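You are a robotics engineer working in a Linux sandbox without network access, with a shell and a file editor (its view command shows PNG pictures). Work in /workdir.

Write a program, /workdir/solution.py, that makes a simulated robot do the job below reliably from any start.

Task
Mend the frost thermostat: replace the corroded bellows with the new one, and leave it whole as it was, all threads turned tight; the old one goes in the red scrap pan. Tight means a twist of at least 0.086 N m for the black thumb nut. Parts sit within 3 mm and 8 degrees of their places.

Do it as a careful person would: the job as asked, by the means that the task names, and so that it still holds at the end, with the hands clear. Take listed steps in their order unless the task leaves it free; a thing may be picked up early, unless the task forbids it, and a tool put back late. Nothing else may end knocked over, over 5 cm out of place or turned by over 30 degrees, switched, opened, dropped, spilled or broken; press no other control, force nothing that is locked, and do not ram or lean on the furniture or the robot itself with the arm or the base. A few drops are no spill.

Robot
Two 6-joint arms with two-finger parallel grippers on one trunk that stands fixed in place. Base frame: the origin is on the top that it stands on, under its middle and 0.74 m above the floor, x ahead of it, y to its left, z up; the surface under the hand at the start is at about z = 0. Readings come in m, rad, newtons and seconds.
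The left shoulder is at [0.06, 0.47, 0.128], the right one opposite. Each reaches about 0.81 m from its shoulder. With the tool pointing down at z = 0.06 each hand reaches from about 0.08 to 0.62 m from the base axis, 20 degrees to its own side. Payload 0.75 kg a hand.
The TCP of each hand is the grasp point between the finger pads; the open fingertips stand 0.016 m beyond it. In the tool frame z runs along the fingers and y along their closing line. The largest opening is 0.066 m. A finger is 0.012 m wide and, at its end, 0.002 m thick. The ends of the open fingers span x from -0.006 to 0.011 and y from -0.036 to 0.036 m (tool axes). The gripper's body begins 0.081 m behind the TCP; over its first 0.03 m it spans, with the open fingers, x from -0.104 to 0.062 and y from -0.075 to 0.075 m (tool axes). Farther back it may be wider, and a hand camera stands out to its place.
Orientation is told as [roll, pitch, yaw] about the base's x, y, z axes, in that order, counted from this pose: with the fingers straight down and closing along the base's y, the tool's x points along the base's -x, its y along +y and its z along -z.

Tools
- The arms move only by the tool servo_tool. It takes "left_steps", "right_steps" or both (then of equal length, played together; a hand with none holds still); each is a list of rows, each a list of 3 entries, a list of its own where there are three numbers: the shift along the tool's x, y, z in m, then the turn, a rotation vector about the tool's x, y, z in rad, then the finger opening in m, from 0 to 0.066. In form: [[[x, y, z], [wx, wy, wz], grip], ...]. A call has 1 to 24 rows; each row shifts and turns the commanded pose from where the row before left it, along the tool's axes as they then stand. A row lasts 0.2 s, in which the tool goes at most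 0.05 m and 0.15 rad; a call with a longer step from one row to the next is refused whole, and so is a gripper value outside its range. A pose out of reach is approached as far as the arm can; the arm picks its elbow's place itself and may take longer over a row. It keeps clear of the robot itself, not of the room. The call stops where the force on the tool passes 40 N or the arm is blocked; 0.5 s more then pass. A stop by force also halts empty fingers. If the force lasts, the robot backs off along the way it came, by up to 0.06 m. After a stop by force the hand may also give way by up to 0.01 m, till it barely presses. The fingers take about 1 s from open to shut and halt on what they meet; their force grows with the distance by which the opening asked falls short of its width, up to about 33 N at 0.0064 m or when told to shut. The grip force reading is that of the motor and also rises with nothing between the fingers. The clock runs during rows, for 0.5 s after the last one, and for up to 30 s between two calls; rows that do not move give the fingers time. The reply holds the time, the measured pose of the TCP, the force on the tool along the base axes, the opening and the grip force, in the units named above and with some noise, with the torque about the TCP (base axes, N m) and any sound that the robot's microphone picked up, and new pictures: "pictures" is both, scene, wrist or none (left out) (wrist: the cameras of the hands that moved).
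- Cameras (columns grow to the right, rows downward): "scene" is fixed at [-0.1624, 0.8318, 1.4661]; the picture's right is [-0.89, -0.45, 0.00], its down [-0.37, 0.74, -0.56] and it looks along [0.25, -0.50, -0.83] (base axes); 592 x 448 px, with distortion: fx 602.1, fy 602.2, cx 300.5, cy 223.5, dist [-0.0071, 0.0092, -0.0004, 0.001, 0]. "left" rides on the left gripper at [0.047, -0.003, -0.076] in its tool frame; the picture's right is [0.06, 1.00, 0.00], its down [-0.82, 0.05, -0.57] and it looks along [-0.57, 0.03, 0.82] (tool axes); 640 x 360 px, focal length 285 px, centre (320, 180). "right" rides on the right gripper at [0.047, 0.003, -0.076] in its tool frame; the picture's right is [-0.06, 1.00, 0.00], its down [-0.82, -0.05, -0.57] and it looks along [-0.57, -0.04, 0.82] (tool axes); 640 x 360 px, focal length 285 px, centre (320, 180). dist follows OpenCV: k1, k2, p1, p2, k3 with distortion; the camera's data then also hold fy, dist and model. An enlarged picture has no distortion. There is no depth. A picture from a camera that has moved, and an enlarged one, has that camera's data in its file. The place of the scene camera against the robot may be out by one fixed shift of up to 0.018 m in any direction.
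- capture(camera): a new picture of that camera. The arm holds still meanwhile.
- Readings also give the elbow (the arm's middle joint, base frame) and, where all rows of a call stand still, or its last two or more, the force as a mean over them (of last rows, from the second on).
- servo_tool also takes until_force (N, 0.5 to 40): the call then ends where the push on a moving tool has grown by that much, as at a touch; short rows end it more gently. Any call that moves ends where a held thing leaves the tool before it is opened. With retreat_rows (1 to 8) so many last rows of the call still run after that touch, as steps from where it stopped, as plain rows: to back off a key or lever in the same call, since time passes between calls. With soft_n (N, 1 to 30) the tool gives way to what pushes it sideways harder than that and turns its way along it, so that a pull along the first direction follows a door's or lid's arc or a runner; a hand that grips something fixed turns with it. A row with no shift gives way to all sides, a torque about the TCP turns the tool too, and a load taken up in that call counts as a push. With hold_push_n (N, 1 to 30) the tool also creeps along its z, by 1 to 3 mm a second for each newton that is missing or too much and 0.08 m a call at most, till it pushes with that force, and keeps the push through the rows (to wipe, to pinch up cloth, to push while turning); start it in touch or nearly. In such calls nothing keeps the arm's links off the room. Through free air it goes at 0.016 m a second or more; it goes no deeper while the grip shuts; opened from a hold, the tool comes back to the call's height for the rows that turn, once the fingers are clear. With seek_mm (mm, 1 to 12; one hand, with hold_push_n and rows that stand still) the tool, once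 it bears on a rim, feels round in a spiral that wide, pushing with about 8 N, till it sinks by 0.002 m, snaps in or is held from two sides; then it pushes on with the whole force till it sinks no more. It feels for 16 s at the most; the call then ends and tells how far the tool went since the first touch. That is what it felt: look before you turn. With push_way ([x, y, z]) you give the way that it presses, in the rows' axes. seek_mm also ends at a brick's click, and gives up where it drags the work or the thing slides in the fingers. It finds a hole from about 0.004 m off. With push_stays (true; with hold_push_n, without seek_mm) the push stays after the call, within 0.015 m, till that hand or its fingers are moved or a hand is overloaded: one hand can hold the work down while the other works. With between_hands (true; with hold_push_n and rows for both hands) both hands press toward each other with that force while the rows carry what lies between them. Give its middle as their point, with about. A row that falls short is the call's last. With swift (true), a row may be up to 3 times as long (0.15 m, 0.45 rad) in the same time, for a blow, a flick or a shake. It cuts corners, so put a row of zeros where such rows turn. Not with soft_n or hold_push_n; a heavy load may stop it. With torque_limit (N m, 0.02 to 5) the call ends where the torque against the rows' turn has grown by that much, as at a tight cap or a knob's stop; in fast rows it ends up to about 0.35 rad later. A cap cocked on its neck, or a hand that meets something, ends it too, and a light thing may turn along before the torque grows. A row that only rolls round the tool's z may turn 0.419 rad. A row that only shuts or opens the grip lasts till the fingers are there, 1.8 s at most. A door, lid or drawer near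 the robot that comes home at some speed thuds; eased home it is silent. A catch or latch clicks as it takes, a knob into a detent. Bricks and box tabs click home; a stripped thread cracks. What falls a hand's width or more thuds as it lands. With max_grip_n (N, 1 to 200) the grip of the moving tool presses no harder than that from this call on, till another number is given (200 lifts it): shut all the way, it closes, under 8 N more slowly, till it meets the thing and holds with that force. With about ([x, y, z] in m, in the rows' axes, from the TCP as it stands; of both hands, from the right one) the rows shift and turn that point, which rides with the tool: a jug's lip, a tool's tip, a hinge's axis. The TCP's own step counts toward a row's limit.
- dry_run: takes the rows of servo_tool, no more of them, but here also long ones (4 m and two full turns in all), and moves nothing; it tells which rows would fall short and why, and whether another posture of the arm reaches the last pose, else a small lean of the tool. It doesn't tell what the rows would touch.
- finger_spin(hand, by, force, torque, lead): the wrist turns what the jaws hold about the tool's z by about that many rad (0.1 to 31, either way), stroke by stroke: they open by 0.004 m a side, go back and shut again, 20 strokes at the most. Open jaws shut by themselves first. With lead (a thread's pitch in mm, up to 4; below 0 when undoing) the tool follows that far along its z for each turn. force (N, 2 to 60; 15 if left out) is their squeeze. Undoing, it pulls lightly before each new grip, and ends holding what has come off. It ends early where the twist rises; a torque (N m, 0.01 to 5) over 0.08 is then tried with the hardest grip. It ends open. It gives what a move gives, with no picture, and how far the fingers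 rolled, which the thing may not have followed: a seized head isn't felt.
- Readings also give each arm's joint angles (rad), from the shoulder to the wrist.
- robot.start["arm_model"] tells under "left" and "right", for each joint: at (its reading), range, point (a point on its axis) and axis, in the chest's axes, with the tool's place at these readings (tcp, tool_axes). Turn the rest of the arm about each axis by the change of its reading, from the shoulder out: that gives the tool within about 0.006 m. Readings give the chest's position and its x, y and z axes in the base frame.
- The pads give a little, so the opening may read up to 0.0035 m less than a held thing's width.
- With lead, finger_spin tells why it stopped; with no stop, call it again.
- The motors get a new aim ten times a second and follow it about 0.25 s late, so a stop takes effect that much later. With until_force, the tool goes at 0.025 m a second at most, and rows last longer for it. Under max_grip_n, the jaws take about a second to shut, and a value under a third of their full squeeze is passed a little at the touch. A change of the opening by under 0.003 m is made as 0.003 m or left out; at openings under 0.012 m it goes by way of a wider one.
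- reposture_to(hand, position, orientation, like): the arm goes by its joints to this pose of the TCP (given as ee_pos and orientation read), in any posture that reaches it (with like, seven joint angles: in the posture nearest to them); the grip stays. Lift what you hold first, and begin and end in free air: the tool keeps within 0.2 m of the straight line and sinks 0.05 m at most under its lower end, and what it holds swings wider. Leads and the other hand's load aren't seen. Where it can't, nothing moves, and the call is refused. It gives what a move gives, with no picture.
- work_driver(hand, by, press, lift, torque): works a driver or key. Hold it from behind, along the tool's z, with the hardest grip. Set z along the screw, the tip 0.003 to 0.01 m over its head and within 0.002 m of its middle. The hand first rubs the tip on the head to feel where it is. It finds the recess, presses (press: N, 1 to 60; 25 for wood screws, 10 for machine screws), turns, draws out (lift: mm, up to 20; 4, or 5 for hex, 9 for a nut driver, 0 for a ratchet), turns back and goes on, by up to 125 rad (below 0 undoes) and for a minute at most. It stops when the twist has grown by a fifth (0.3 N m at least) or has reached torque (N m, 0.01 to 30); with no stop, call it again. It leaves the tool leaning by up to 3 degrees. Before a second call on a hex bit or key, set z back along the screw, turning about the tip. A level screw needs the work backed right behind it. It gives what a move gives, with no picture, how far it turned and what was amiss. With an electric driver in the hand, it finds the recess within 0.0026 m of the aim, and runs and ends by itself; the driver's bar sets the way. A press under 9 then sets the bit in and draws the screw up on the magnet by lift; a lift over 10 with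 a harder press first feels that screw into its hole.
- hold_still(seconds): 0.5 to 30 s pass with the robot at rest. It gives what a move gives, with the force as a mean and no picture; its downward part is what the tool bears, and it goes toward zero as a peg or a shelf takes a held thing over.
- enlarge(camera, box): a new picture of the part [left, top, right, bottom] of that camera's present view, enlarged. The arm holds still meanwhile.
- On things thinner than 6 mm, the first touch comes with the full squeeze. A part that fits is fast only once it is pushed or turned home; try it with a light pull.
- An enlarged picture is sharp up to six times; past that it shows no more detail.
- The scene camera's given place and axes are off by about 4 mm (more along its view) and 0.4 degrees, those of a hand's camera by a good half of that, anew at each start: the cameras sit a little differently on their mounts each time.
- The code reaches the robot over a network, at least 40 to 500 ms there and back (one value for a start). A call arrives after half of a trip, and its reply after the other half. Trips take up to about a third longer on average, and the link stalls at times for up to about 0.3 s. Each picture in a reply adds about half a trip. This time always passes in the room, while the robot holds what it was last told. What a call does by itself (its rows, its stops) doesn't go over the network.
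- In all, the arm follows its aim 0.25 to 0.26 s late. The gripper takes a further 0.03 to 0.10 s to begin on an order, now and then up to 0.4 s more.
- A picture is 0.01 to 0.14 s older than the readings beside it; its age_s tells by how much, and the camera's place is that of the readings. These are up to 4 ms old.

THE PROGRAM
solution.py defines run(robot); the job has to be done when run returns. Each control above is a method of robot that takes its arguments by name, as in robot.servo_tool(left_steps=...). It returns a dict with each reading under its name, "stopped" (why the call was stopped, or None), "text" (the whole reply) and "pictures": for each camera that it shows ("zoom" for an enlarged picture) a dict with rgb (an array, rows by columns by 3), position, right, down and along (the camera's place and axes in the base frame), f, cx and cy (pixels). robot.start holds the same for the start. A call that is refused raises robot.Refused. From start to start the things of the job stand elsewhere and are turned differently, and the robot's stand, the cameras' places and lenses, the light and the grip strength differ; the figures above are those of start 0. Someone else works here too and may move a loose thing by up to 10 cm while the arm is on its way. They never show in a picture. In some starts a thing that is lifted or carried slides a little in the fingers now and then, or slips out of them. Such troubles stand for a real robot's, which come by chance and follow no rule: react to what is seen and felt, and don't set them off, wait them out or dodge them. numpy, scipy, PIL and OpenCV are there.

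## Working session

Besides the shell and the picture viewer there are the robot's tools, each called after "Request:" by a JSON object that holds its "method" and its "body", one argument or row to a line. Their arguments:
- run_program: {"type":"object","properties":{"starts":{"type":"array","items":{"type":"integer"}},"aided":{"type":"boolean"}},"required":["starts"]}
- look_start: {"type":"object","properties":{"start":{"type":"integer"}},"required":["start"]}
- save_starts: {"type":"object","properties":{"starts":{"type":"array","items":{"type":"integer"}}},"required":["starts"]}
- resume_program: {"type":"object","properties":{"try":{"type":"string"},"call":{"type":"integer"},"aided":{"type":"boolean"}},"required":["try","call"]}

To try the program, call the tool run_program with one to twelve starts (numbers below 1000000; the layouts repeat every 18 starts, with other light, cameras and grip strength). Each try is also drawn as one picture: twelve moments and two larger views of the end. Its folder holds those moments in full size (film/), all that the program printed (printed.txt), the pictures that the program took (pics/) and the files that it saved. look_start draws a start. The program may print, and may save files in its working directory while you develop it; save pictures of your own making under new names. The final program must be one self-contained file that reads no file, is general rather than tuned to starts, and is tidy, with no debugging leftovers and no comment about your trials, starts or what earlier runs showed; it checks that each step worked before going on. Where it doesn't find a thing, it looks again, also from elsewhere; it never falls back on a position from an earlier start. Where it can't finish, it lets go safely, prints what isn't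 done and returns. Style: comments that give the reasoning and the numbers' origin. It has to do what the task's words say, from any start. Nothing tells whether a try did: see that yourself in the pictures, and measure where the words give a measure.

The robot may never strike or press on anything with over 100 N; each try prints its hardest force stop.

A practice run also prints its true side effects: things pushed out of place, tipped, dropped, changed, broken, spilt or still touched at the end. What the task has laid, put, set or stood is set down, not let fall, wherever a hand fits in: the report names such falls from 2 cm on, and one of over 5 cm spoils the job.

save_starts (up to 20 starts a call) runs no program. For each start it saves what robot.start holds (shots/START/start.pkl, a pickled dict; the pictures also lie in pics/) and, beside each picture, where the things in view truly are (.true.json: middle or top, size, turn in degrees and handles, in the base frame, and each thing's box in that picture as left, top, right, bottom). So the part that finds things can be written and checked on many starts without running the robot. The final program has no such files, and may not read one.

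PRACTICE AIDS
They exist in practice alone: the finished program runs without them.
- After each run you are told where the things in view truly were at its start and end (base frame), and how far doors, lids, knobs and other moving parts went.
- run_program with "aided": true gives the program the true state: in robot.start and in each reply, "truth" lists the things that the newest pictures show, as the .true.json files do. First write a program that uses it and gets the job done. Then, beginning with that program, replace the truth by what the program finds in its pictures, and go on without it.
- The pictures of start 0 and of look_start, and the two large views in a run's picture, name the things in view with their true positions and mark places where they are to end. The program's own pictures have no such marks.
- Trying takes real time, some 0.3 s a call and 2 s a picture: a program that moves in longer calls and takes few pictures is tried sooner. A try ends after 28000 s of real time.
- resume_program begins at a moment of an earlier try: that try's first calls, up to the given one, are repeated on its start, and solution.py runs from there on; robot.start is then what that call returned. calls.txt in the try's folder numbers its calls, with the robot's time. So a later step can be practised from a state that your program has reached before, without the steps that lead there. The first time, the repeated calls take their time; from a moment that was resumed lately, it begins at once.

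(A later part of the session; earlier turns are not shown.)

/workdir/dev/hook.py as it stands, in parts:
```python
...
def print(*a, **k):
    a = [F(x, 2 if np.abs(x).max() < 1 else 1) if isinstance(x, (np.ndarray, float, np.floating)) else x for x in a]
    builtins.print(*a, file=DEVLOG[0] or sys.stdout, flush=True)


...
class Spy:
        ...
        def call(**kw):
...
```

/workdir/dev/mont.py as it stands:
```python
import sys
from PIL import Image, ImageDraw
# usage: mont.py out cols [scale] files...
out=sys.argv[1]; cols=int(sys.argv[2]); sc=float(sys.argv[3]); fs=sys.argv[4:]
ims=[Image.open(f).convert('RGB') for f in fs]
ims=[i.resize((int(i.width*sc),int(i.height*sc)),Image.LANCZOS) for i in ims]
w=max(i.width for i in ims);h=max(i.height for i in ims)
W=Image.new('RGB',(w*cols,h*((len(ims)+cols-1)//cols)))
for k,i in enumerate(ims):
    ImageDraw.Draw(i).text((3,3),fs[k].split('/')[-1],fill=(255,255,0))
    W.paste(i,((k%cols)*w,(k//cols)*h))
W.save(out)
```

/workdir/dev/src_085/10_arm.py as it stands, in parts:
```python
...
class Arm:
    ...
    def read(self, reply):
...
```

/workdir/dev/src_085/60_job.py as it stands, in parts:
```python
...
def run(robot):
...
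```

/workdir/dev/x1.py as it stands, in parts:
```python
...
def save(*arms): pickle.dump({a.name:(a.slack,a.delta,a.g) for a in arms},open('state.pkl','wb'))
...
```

View /tmp/m1.jpg

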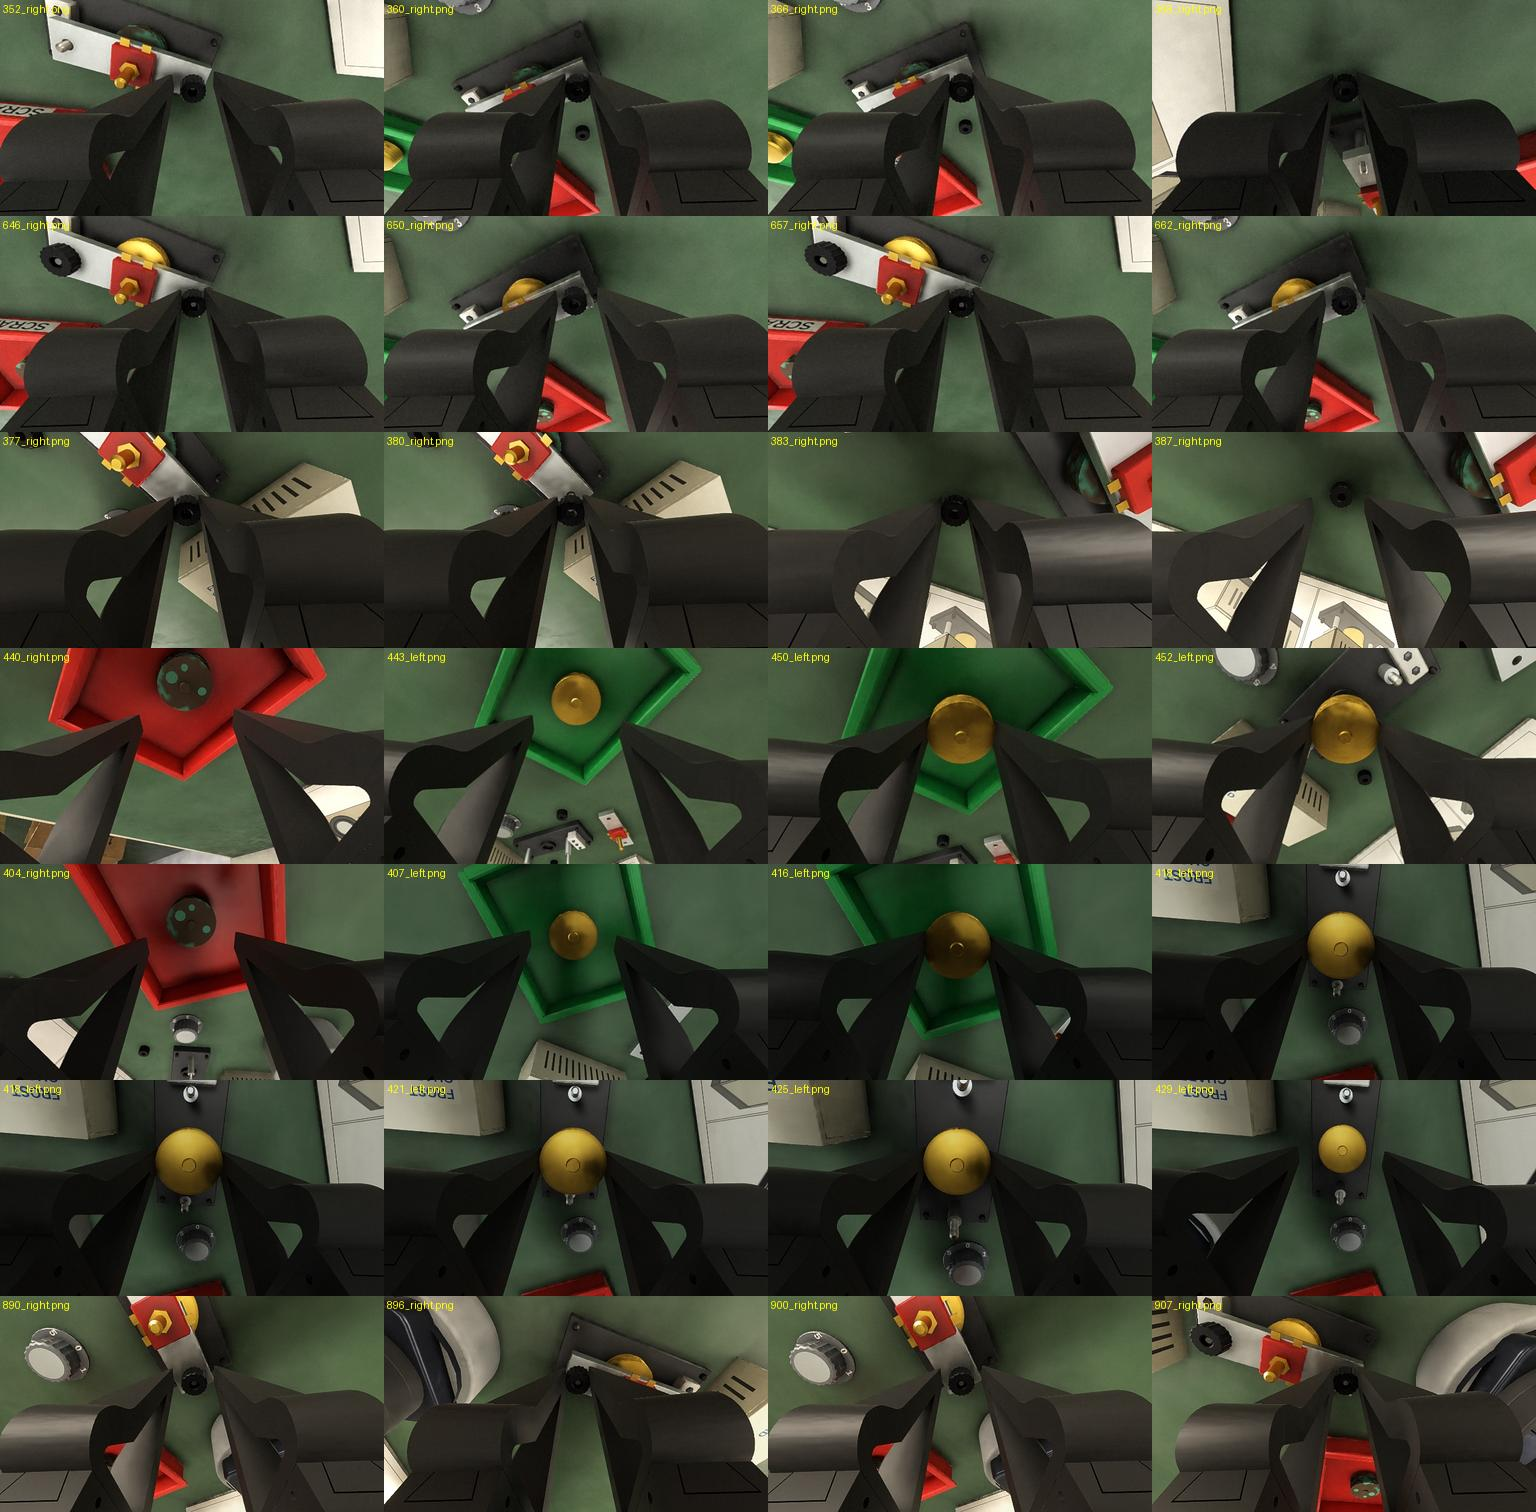

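```bash
cd /workdir && cat > dev/around.py <<'E'
# pictures round the recoveries of a clean run: python3 dev/around.py out start:call[:before:after] ...
import sys,glob,os,subprocess
fs=[]
for a in sys.argv[2:]:
    s,c,*r=map(int,a.split(':')); b,f=r or (2,2)
    d=glob.glob('/workdir/runs/*_start%d'%s)[-1]
    n=lambda p:int(os.path.basename(p).split('_')[0])
    P=[p for p in sorted(glob.glob(d+'/pics/*.png'),key=n) if n(p)>0]
    C=[int(l.split()[0]) for l in open(d+'/calls.txt') if l.split()[3] in ('capture','enlarge')]
    assert len(C)==len(P),(len(C),len(P))
    k=sum(x<=c for x in C)
    fs+=P[k-b:k+f]
    print(s,[(x,os.path.basename(p)) for x,p in zip(C[k-b:k+f],P[k-b:k+f])])
subprocess.run(['python3','/workdir/dev/mont.py',sys.argv[1],'4','0.6']+fs)
E
python3 dev/around.py /tmp/m1.jpg 2023:360 2023:653 2024:380 2024:444 2028:409 2028:422 2033:896
```

```text
2023 [(355, '402_right.png'), (359, '407_right.png'), (361, '409_right.png'), (362, '410_zoom.png')]
2023 [(642, '700_right.png'), (651, '709_right.png'), (656, '714_right.png'), (657, '715_zoom.png')]
2024 [(372, '418_right.png'), (379, '425_right.png'), (381, '427_right.png'), (382, '428_zoom.png')]
2024 [(441, '489_left.png'), (443, '492_left.png'), (445, '494_left.png'), (446, '495_zoom.png')]
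2028 [(406, '455_left.png'), (408, '457_left.png'), (410, '459_left.png'), (412, '462_left.png')]
2028 [(417, '467_left.png'), (421, '471_left.png'), (423, '473_left.png'), (424, '474_zoom.png')]
2033 [(891, '952_right.png'), (895, '957_left.png'), (897, '959_left.png'), (899, '961_left.png')]
```

View /tmp/m1.jpg

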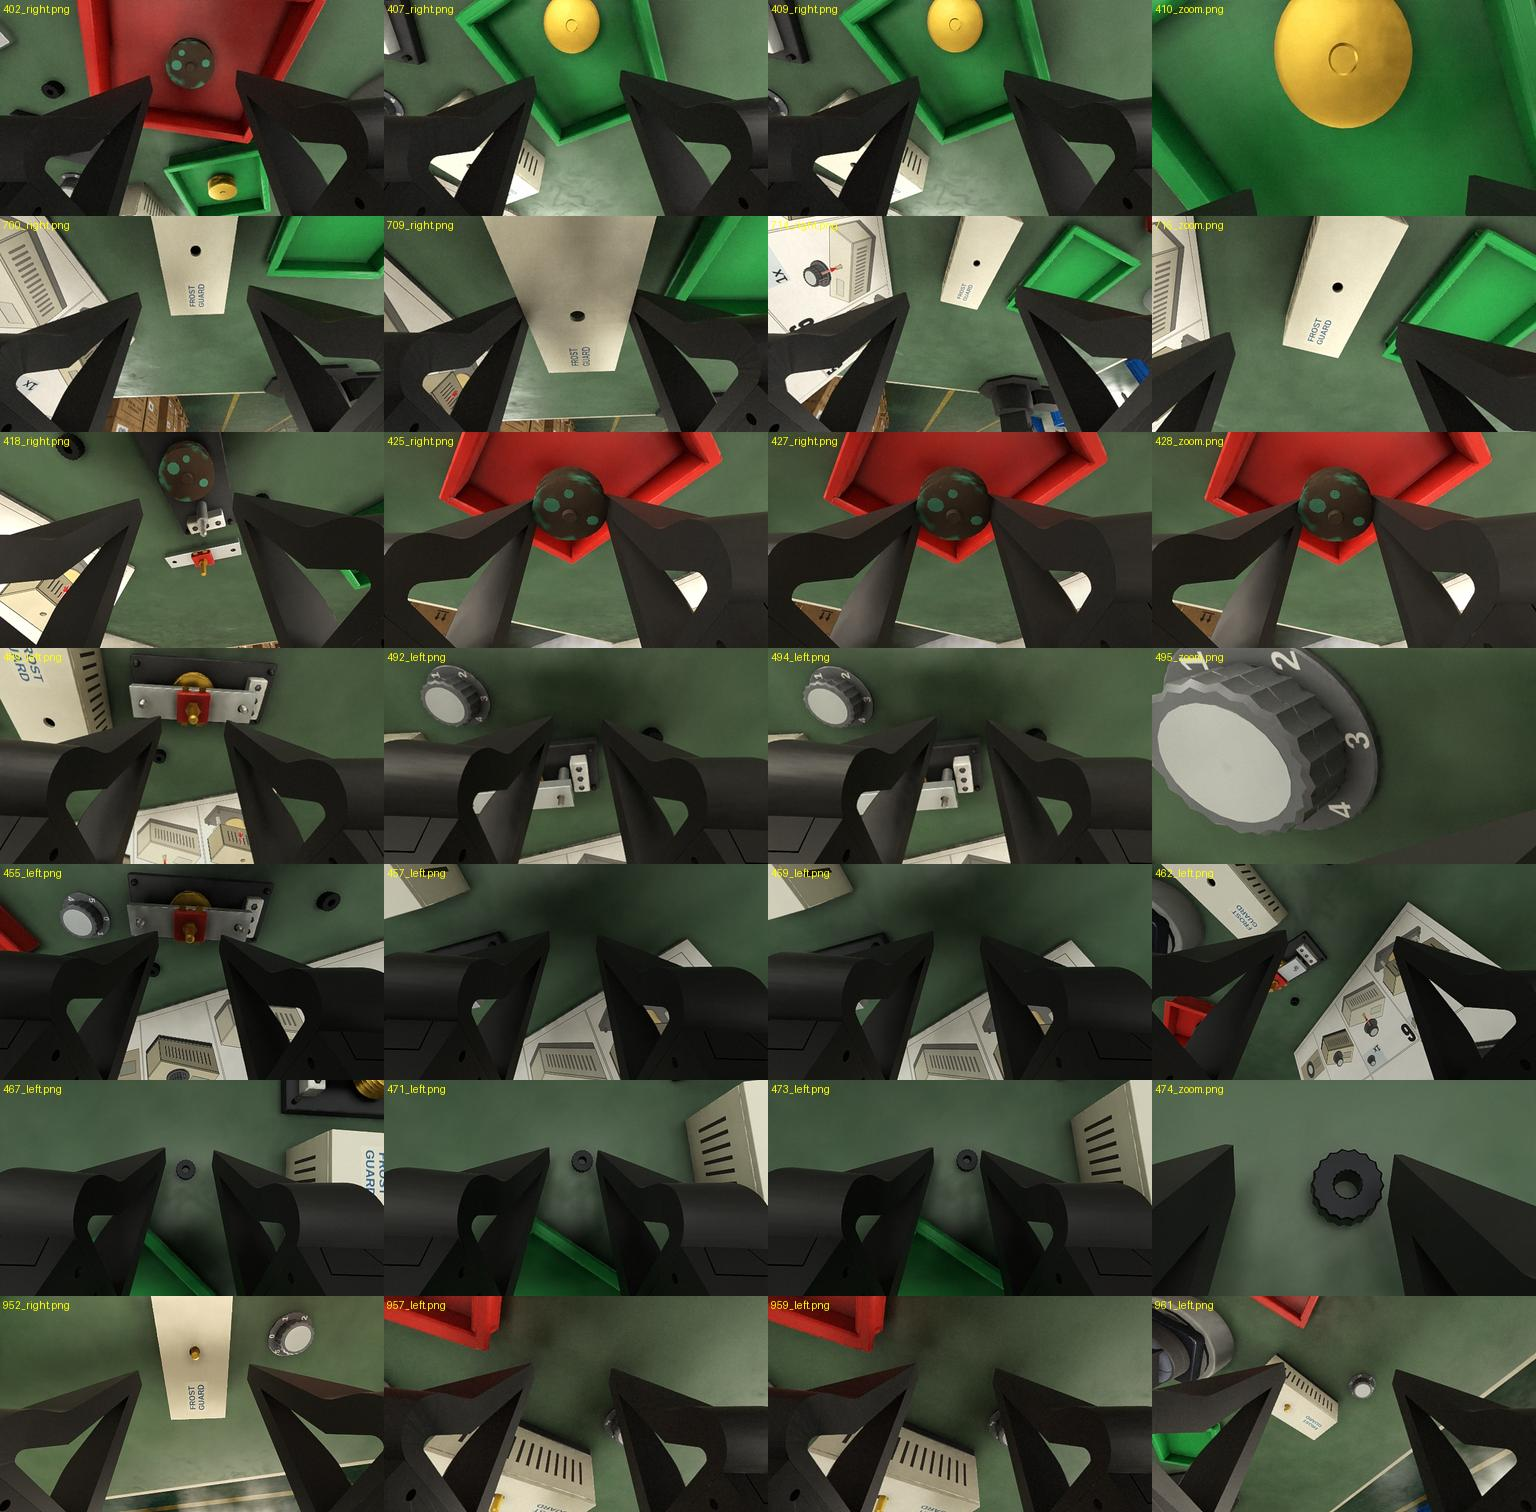

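```bash
cd /workdir && python3 dev/around.py /tmp/m1.jpg 2025:450:8:8 2025:553:4:4 2025:623:2:2 2025:779:2:2 >/dev/null; python3 - <<'E'
import glob
for d in sorted(glob.glob('/workdir/runs/085_start20*')):
    try: L=[l.split() for l in open(d+'/calls.txt')]
    except Exception: continue
    print(d[-4:],len(L),[int(l[0]) for l in L if l[3]=='reposture_to'])
E
```

```text
2022 748 [8, 17, 522, 524, 678, 711]
2023 720 [7, 16, 357, 526, 638, 658, 676, 719]
2024 803 [8, 17, 348, 569, 571, 724, 753]
2025 1157 [20, 22, 526, 571, 783, 985, 987, 1096, 1111, 1130]
2027 677 [6, 20, 506, 621]
2028 727 [7, 16, 419, 541, 543, 657, 661]
2029 690 [7, 16, 525, 631]
2030 686 [8, 17, 500, 619]
2031 672 [7, 9, 18, 504, 614]
2032 723 [24, 26, 368, 406, 544, 666]
2033 944 [20, 22, 90, 698, 863, 893]
```

View /tmp/m1.jpg

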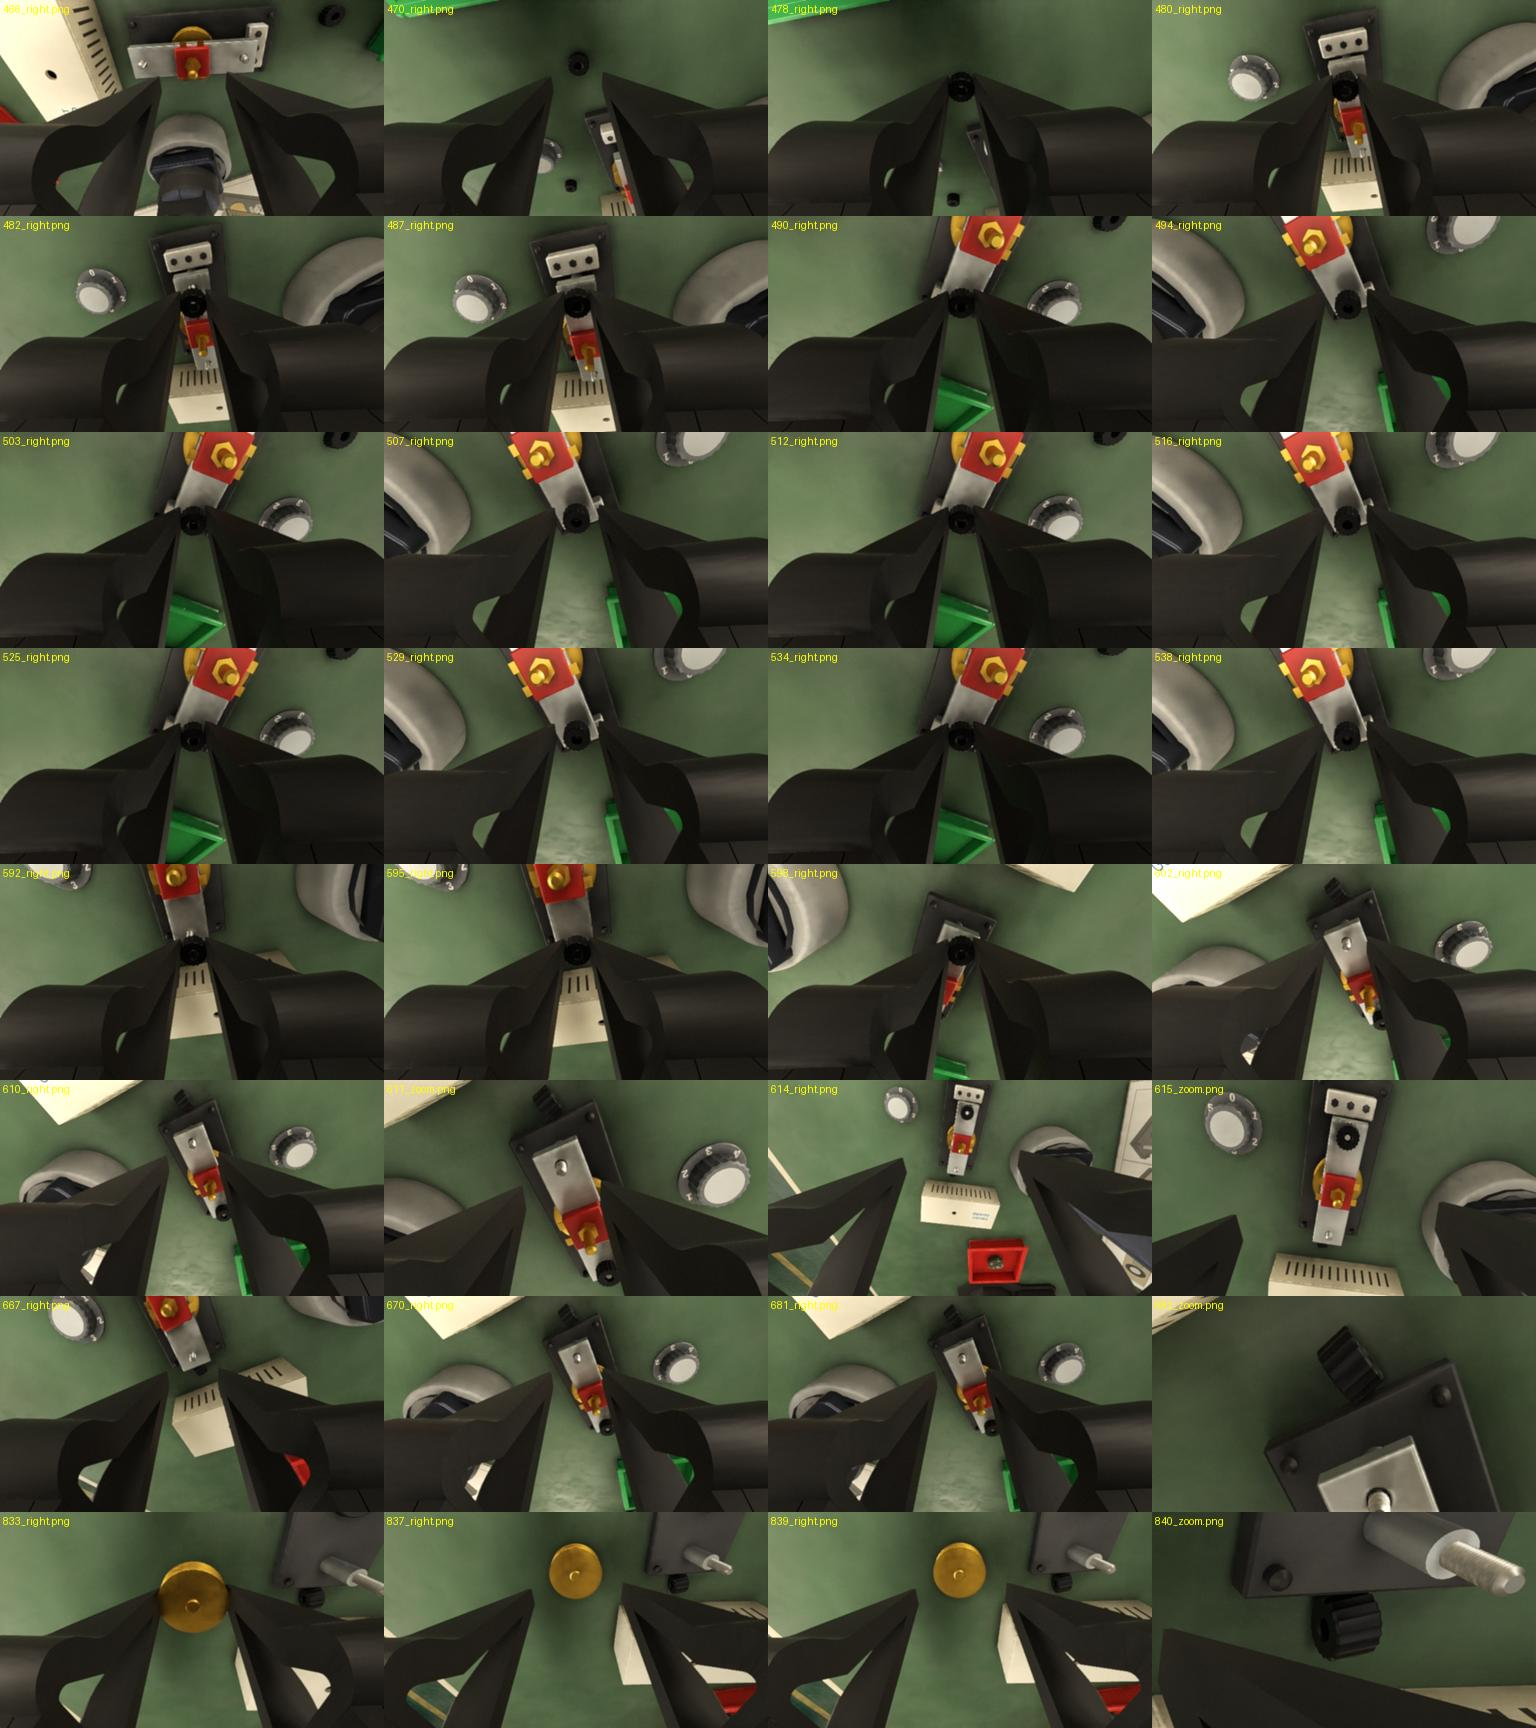

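```bash
cd /workdir && python3 - <<'E'
import glob,re
rows=[]
for f in sorted(glob.glob('/workdir/runs/0[6-8]*/dev.txt')):
    L=open(f).read().split('\n'); step=''
    for i,l in enumerate(L):
        if l.startswith('STEP'): step=l
        if l.startswith('   insert') and 'screw on' in step:
            nxt=[x for x in L[i+1:i+30] if x.startswith(('   insert','   stroke','   shut','   TROUBLE'))]
            if nxt and nxt[0].startswith('   stroke'):
                a=l.split(); s=nxt[0].split()
                ins=[float(x) for x in a[1].split(',')]; Fz=float(a[-1].split(',')[2])
                hz=float(s[4].split(',')[2])
                after=' / '.join(x.strip()[:48] for x in nxt[1:2])
                rows.append((f.split('/')[-2],ins,Fz,s[1],s[4],hz,after))
print(len(rows))
import numpy as np
print('insert z pct',np.percentile([r[1][2] for r in rows],[0,5,25,50,75,95,100]))
print('Fz pct',np.percentile([r[2] for r in rows],[0,5,25,50,75,95,100]))
print('hand z pct',np.percentile([r[5] for r in rows],[0,5,25,50,75,95,100]))
for r in rows:
    ok='shut thumb nut 0.01' in r[6]
    if not ok or r[5]>21 or r[1][2]>6 or r[2]>14: print('ok ' if ok else 'BAD',r)
E
```

```text
116
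insert z pct [2.2   2.975 3.8   4.5   5.1   6.125 6.5  ]
Fz pct [ 2.7    4.25   8.175 10.85  12.975 16.3   17.8  ]
hand z pct [16.6  18.4  19.3  20.05 20.4  21.3  23.4 ]
ok  ('062_start202', [0.2, -0.4, 4.2], 15.5, '5.63', '1.5,0.3,20.0', 20.0, 'shut thumb nut 0.0139')
ok  ('062_start204', [0.6, 0.4, 4.1], 14.3, '5.70', '-0.3,-0.1,21.3', 21.3, 'shut thumb nut 0.0137')
ok  ('062_start205', [-0.4, -0.2, 4.9], 6.4, '5.65', '0.3,-0.1,21.3', 21.3, 'shut thumb nut 0.0139')
ok  ('063_start206', [0.0, 0.0, 4.1], 4.8, '5.56', '0.7,0.1,21.6', 21.6, 'shut thumb nut 0.0139')
ok  ('064_start307', [0.4, 0.3, 3.7], 16.7, '5.59', '-0.1,-0.0,19.6', 19.6, 'shut thumb nut 0.0139')
ok  ('064_start311', [0.8, -0.2, 3.7], 14.3, '5.55', '-0.2,-0.1,20.0', 20.0, 'shut thumb nut 0.0138')
ok  ('064_start321', [0.9, -0.1, 5.4], 14.4, '5.58', '-0.0,0.2,18.1', 18.1, 'shut thumb nut 0.0139')
ok  ('067_start309', [-0.3, -0.1, 6.3], 4.6, '5.58', '1.3,0.3,20.1', 20.1, 'shut thumb nut 0.0138')
ok  ('070_start403', [-0.4, 0.2, 4.4], 10.3, '5.59', '-2.8,-0.2,21.1', 21.1, 'shut thumb nut 0.0140')
ok  ('070_start409', [0.7, 0.2, 4.3], 16.3, '5.50', '-0.8,-0.3,20.1', 20.1, 'shut thumb nut 0.0139')
ok  ('070_start412', [0.0, -0.5, 5.1], 15.6, '5.52', '-2.3,-0.2,20.6', 20.6, 'shut thumb nut 0.0139')
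ok  ('070_start415', [-1.1, -1.0, 6.4], 15.1, '5.58', '0.1,-0.1,22.8', 22.8, 'shut thumb nut 0.0139')
ok  ('070_start415', [0.4, 0.4, 5.0], 17.4, '5.60', '0.3,0.0,20.1', 20.1, 'shut thumb nut 0.0139')
ok  ('082_start614', [0.1, 0.3, 3.5], 14.5, '5.62', '1.1,0.2,20.5', 20.5, 'shut thumb nut 0.0137')
ok  ('082_start617', [-0.4, -0.7, 6.5], 14.4, '5.68', '-0.2,0.3,19.9', 19.9, 'shut thumb nut 0.0138')
ok  ('082_start618', [0.1, -0.6, 5.4], 5.6, '5.65', '0.3,0.1,23.4', 23.4, 'shut thumb nut 0.0138')
ok  ('082_start620', [-0.1, -0.5, 5.5], 4.0, '5.58', '0.2,0.1,21.2', 21.2, 'shut thumb nut 0.0140')
ok  ('082_start624', [0.7, 1.3, 6.2], 10.2, '5.70', '0.9,0.1,19.2', 19.2, 'shut thumb nut 0.0138')
ok  ('082_start625', [-0.1, -0.8, 5.1], 16.1, '5.60', '0.1,-0.2,20.3', 20.3, 'shut thumb nut 0.0138')
ok  ('082_start625', [-0.0, 0.7, 4.1], 15.4, '5.63', '-0.1,-0.3,19.8', 19.8, 'shut thumb nut 0.0138')
ok  ('082_start627', [-0.6, -0.2, 6.4], 10.4, '5.69', '0.6,0.2,19.7', 19.7, 'shut thumb nut 0.0138')
ok  ('082_start629', [0.1, 0.3, 4.8], 14.5, '5.62', '-0.3,-0.2,20.1', 20.1, 'shut thumb nut 0.0138')
ok  ('083_start720', [0.5, -0.7, 4.5], 16.3, '5.59', '-1.9,0.3,18.7', 18.7, 'shut thumb nut 0.0138')
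ok  ('083_start721', [-0.3, 0.1, 4.5], 14.1, '5.41', '0.0,-0.8,16.6', 16.6, 'shut thumb nut 0.0139')
ok  ('083_start721', [0.1, -0.5, 4.7], 15.3, '5.61', '1.2,0.2,18.9', 18.9, 'shut thumb nut 0.0139')
ok  ('083_start721', [-0.2, 0.7, 4.6], 17.8, '5.57', '1.0,0.0,20.1', 20.1, 'shut thumb nut 0.0139')
ok  ('083_start721', [-0.2, -0.2, 4.3], 14.8, '5.62', '0.1,-0.1,19.5', 19.5, 'shut thumb nut 0.0139')
ok  ('083_start721', [0.4, -0.5, 4.5], 17.6, '5.62', '-0.0,0.1,21.0', 21.0, 'shut thumb nut 0.0139')
ok  ('083_start722', [-0.3, -0.5, 5.9], 17.3, '5.58', '-0.1,0.5,22.4', 22.4, 'shut thumb nut 0.0139')
ok  ('083_start723', [0.6, 0.5, 6.2], 4.3, '5.63', '-0.7,0.1,20.1', 20.1, 'shut thumb nut 0.0138')
ok  ('083_start725', [-0.4, -0.3, 4.9], 11.2, '5.68', '-0.2,-0.0,21.1', 21.1, 'shut thumb nut 0.0138')
ok  ('083_start727', [-0.1, 0.5, 5.1], 12.8, '5.59', '-0.1,-0.3,21.4', 21.4, 'shut thumb nut 0.0139')
ok  ('083_start728', [0.7, -0.0, 6.1], 10.7, '5.58', '-0.4,0.3,19.6', 19.6, 'shut thumb nut 0.0138')
ok  ('084_start721', [-0.7, -0.0, 5.0], 10.7, '5.61', '0.4,-0.2,21.1', 21.1, 'shut thumb nut 0.0139')
```

```bash
cd /workdir && python3 dev/around.py /tmp/m0.jpg 2025:553:8:1 && python3 - <<'E'
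from PIL import Image, ImageDraw, ImageEnhance
import glob
fs=['590_right','592_right','595_right','598_right','480_right','482_right','487_right','490_right']
fs=[f for f in fs if glob.glob('/workdir/runs/085_start2025/pics/%s.png'%f)]
W=Image.new('RGB',(4*400,2*400))
for k,f in enumerate(fs):
    im=Image.open('/workdir/runs/085_start2025/pics/%s.png'%f).convert('RGB').crop((270,95,370,195)).resize((400,400),Image.BICUBIC)
    im=im.point(lambda v:int(255*(v/255)**0.5)); ImageDraw.Draw(im).text((3,3),f,fill=(255,255,0)); W.paste(im,((k%4)*400,(k//4)*400))
W.save('/tmp/m1.jpg',quality=92)
E
```

```text
2025 [(528, '582_right.png'), (530, '584_right.png'), (535, '589_right.png'), (537, '591_right.png'), (538, '592_right.png'), (541, '595_right.png'), (544, '598_right.png'), (548, '602_right.png'), (556, '610_right.png')]
```

View /tmp/m1.jpg

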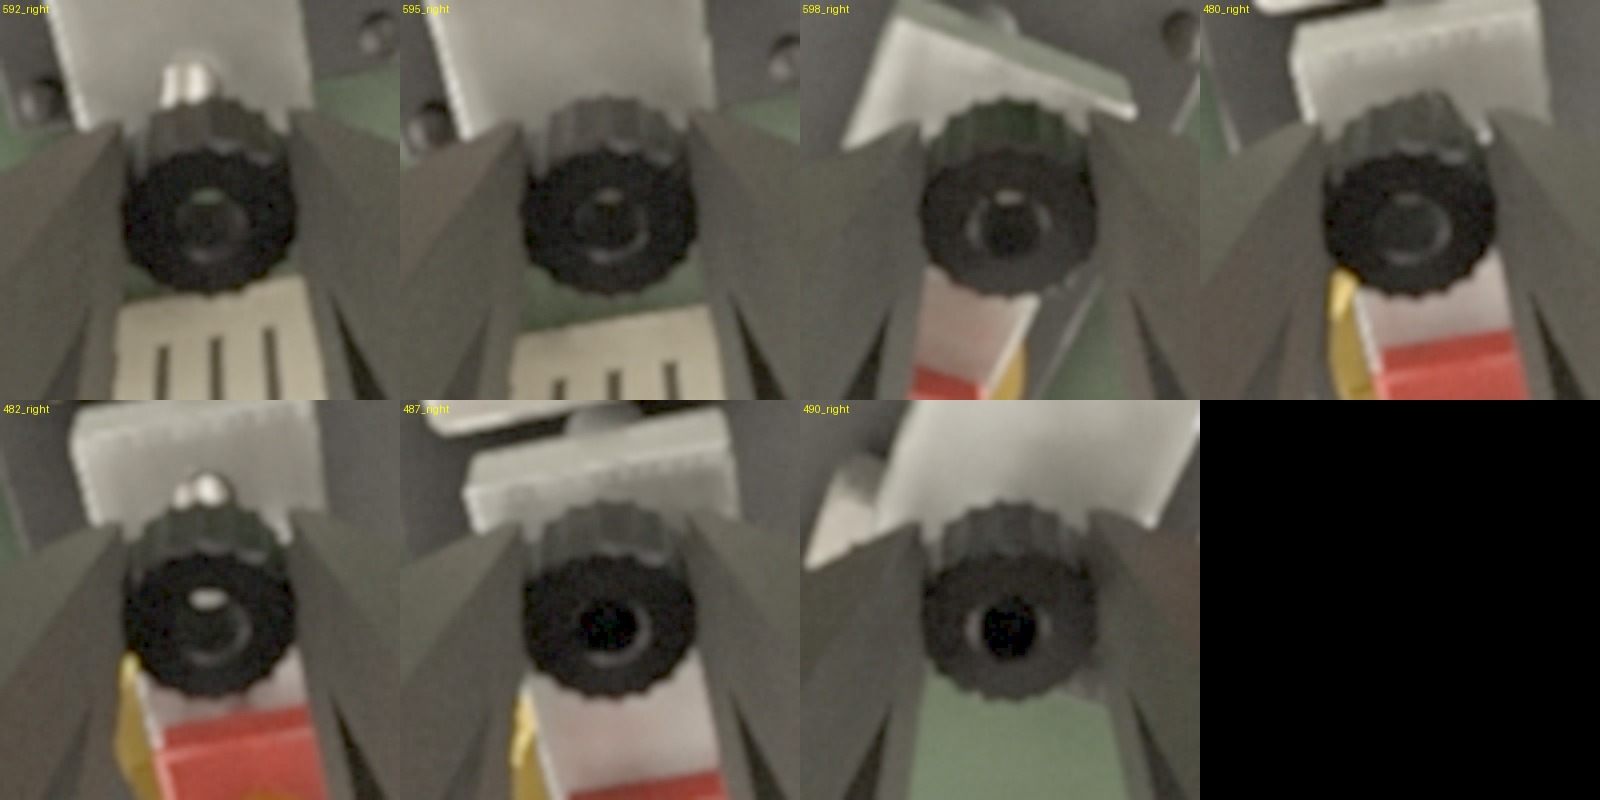

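```bash
cd /workdir && python3 dev/around.py /tmp/m1.jpg 2022:678:1:1 2023:638:1:1 2024:724:1:1 2025:1096:1:1 2027:621:1:1 2028:661:1:1 2029:631:1:1 2030:619:1:1 2031:614:1:1 2032:666:1:1 2033:863:1:1; cmp solution.py runs/085_start2033/solution.py && cmp solution.py dev/solution_085.py && echo same; grep -n "open(\|pickle\|truth\|import os" solution.py; cat runs/085_start20*/printed.txt | sort | uniq -c
```

```text
2022 [(677, '735_left.png'), (680, '739_left.png')]
2023 [(637, '695_right.png'), (640, '698_right.png')]
2024 [(723, '780_right.png'), (726, '783_right.png')]
2025 [(1095, '1161_left.png'), (1098, '1164_left.png')]
2027 [(620, '679_right.png'), (623, '682_right.png')]
2028 [(659, '717_right.png'), (663, '721_left.png')]
2029 [(630, '688_right.png'), (633, '691_right.png')]
2030 [(618, '674_left.png'), (621, '677_left.png')]
2031 [(613, '668_right.png'), (616, '671_right.png')]
2032 [(665, '722_right.png'), (668, '725_right.png')]
2033 [(862, '923_right.png'), (865, '926_right.png')]
same
     11 The thermostat is mended.
```

View /tmp/m1.jpg

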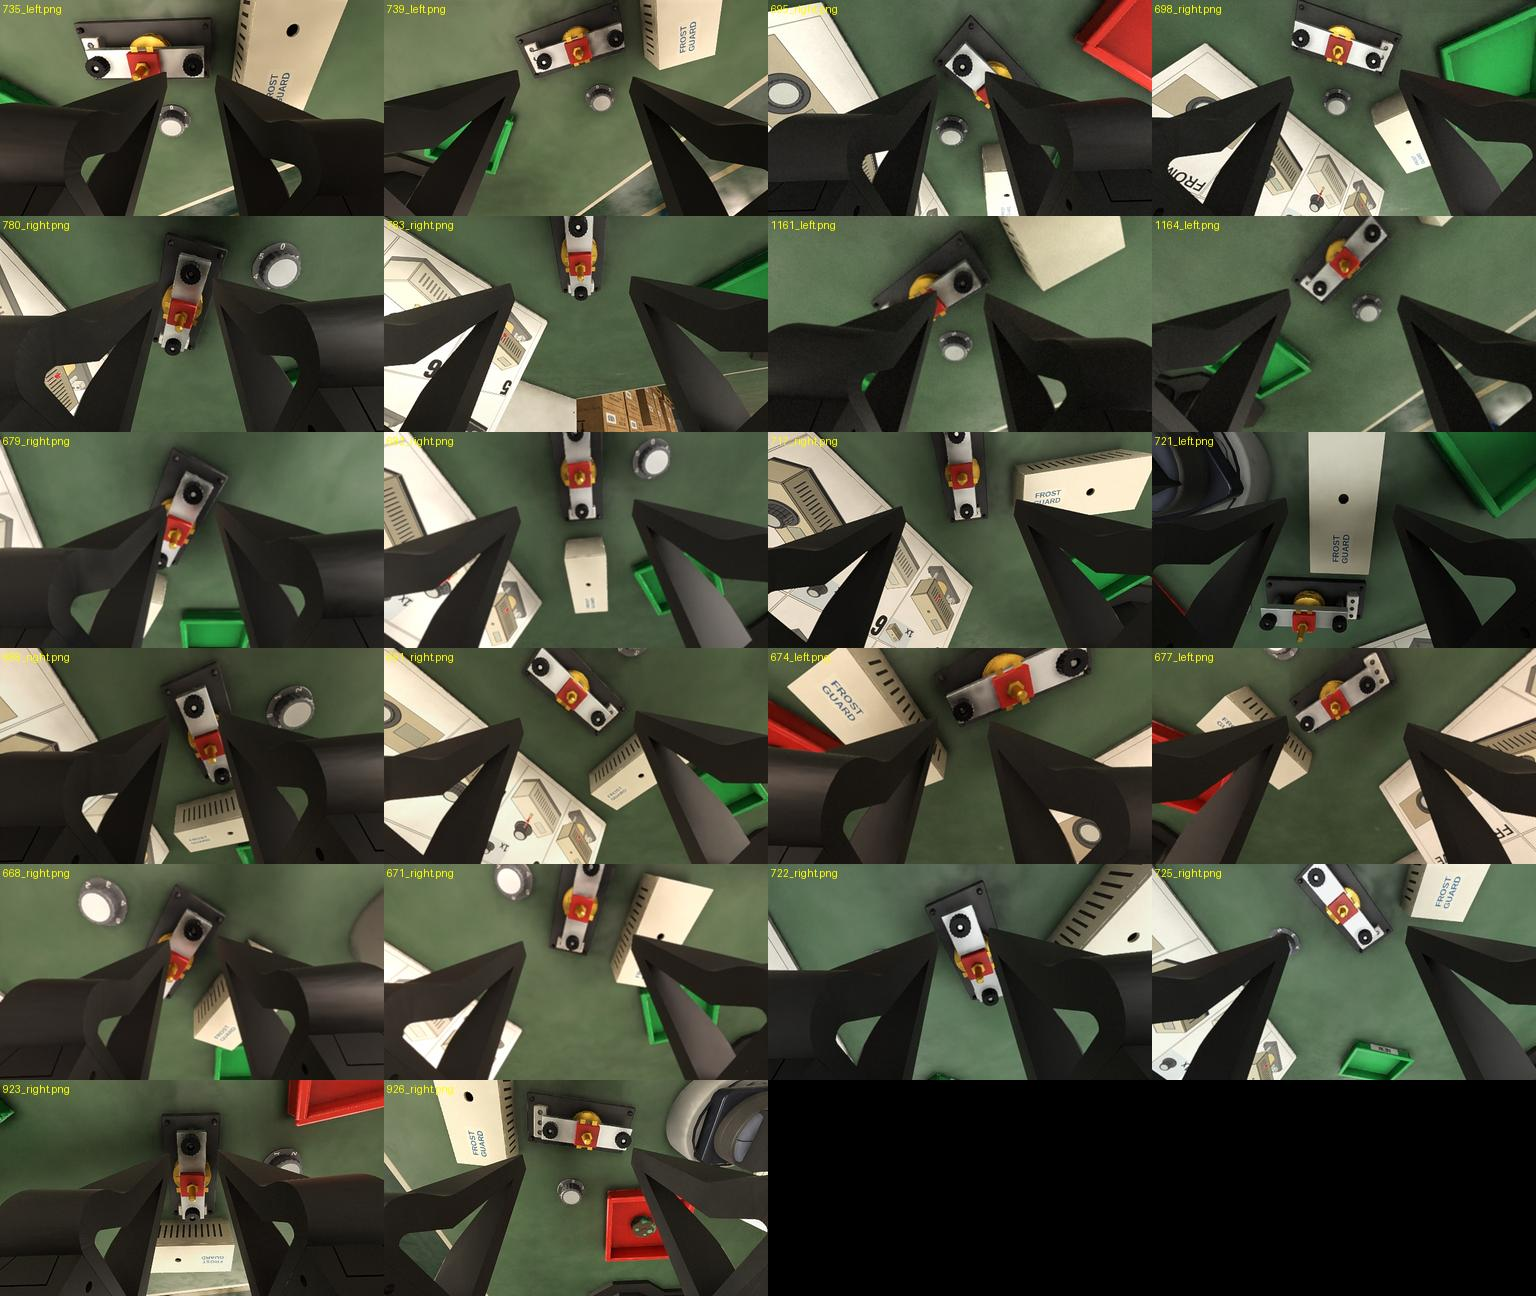

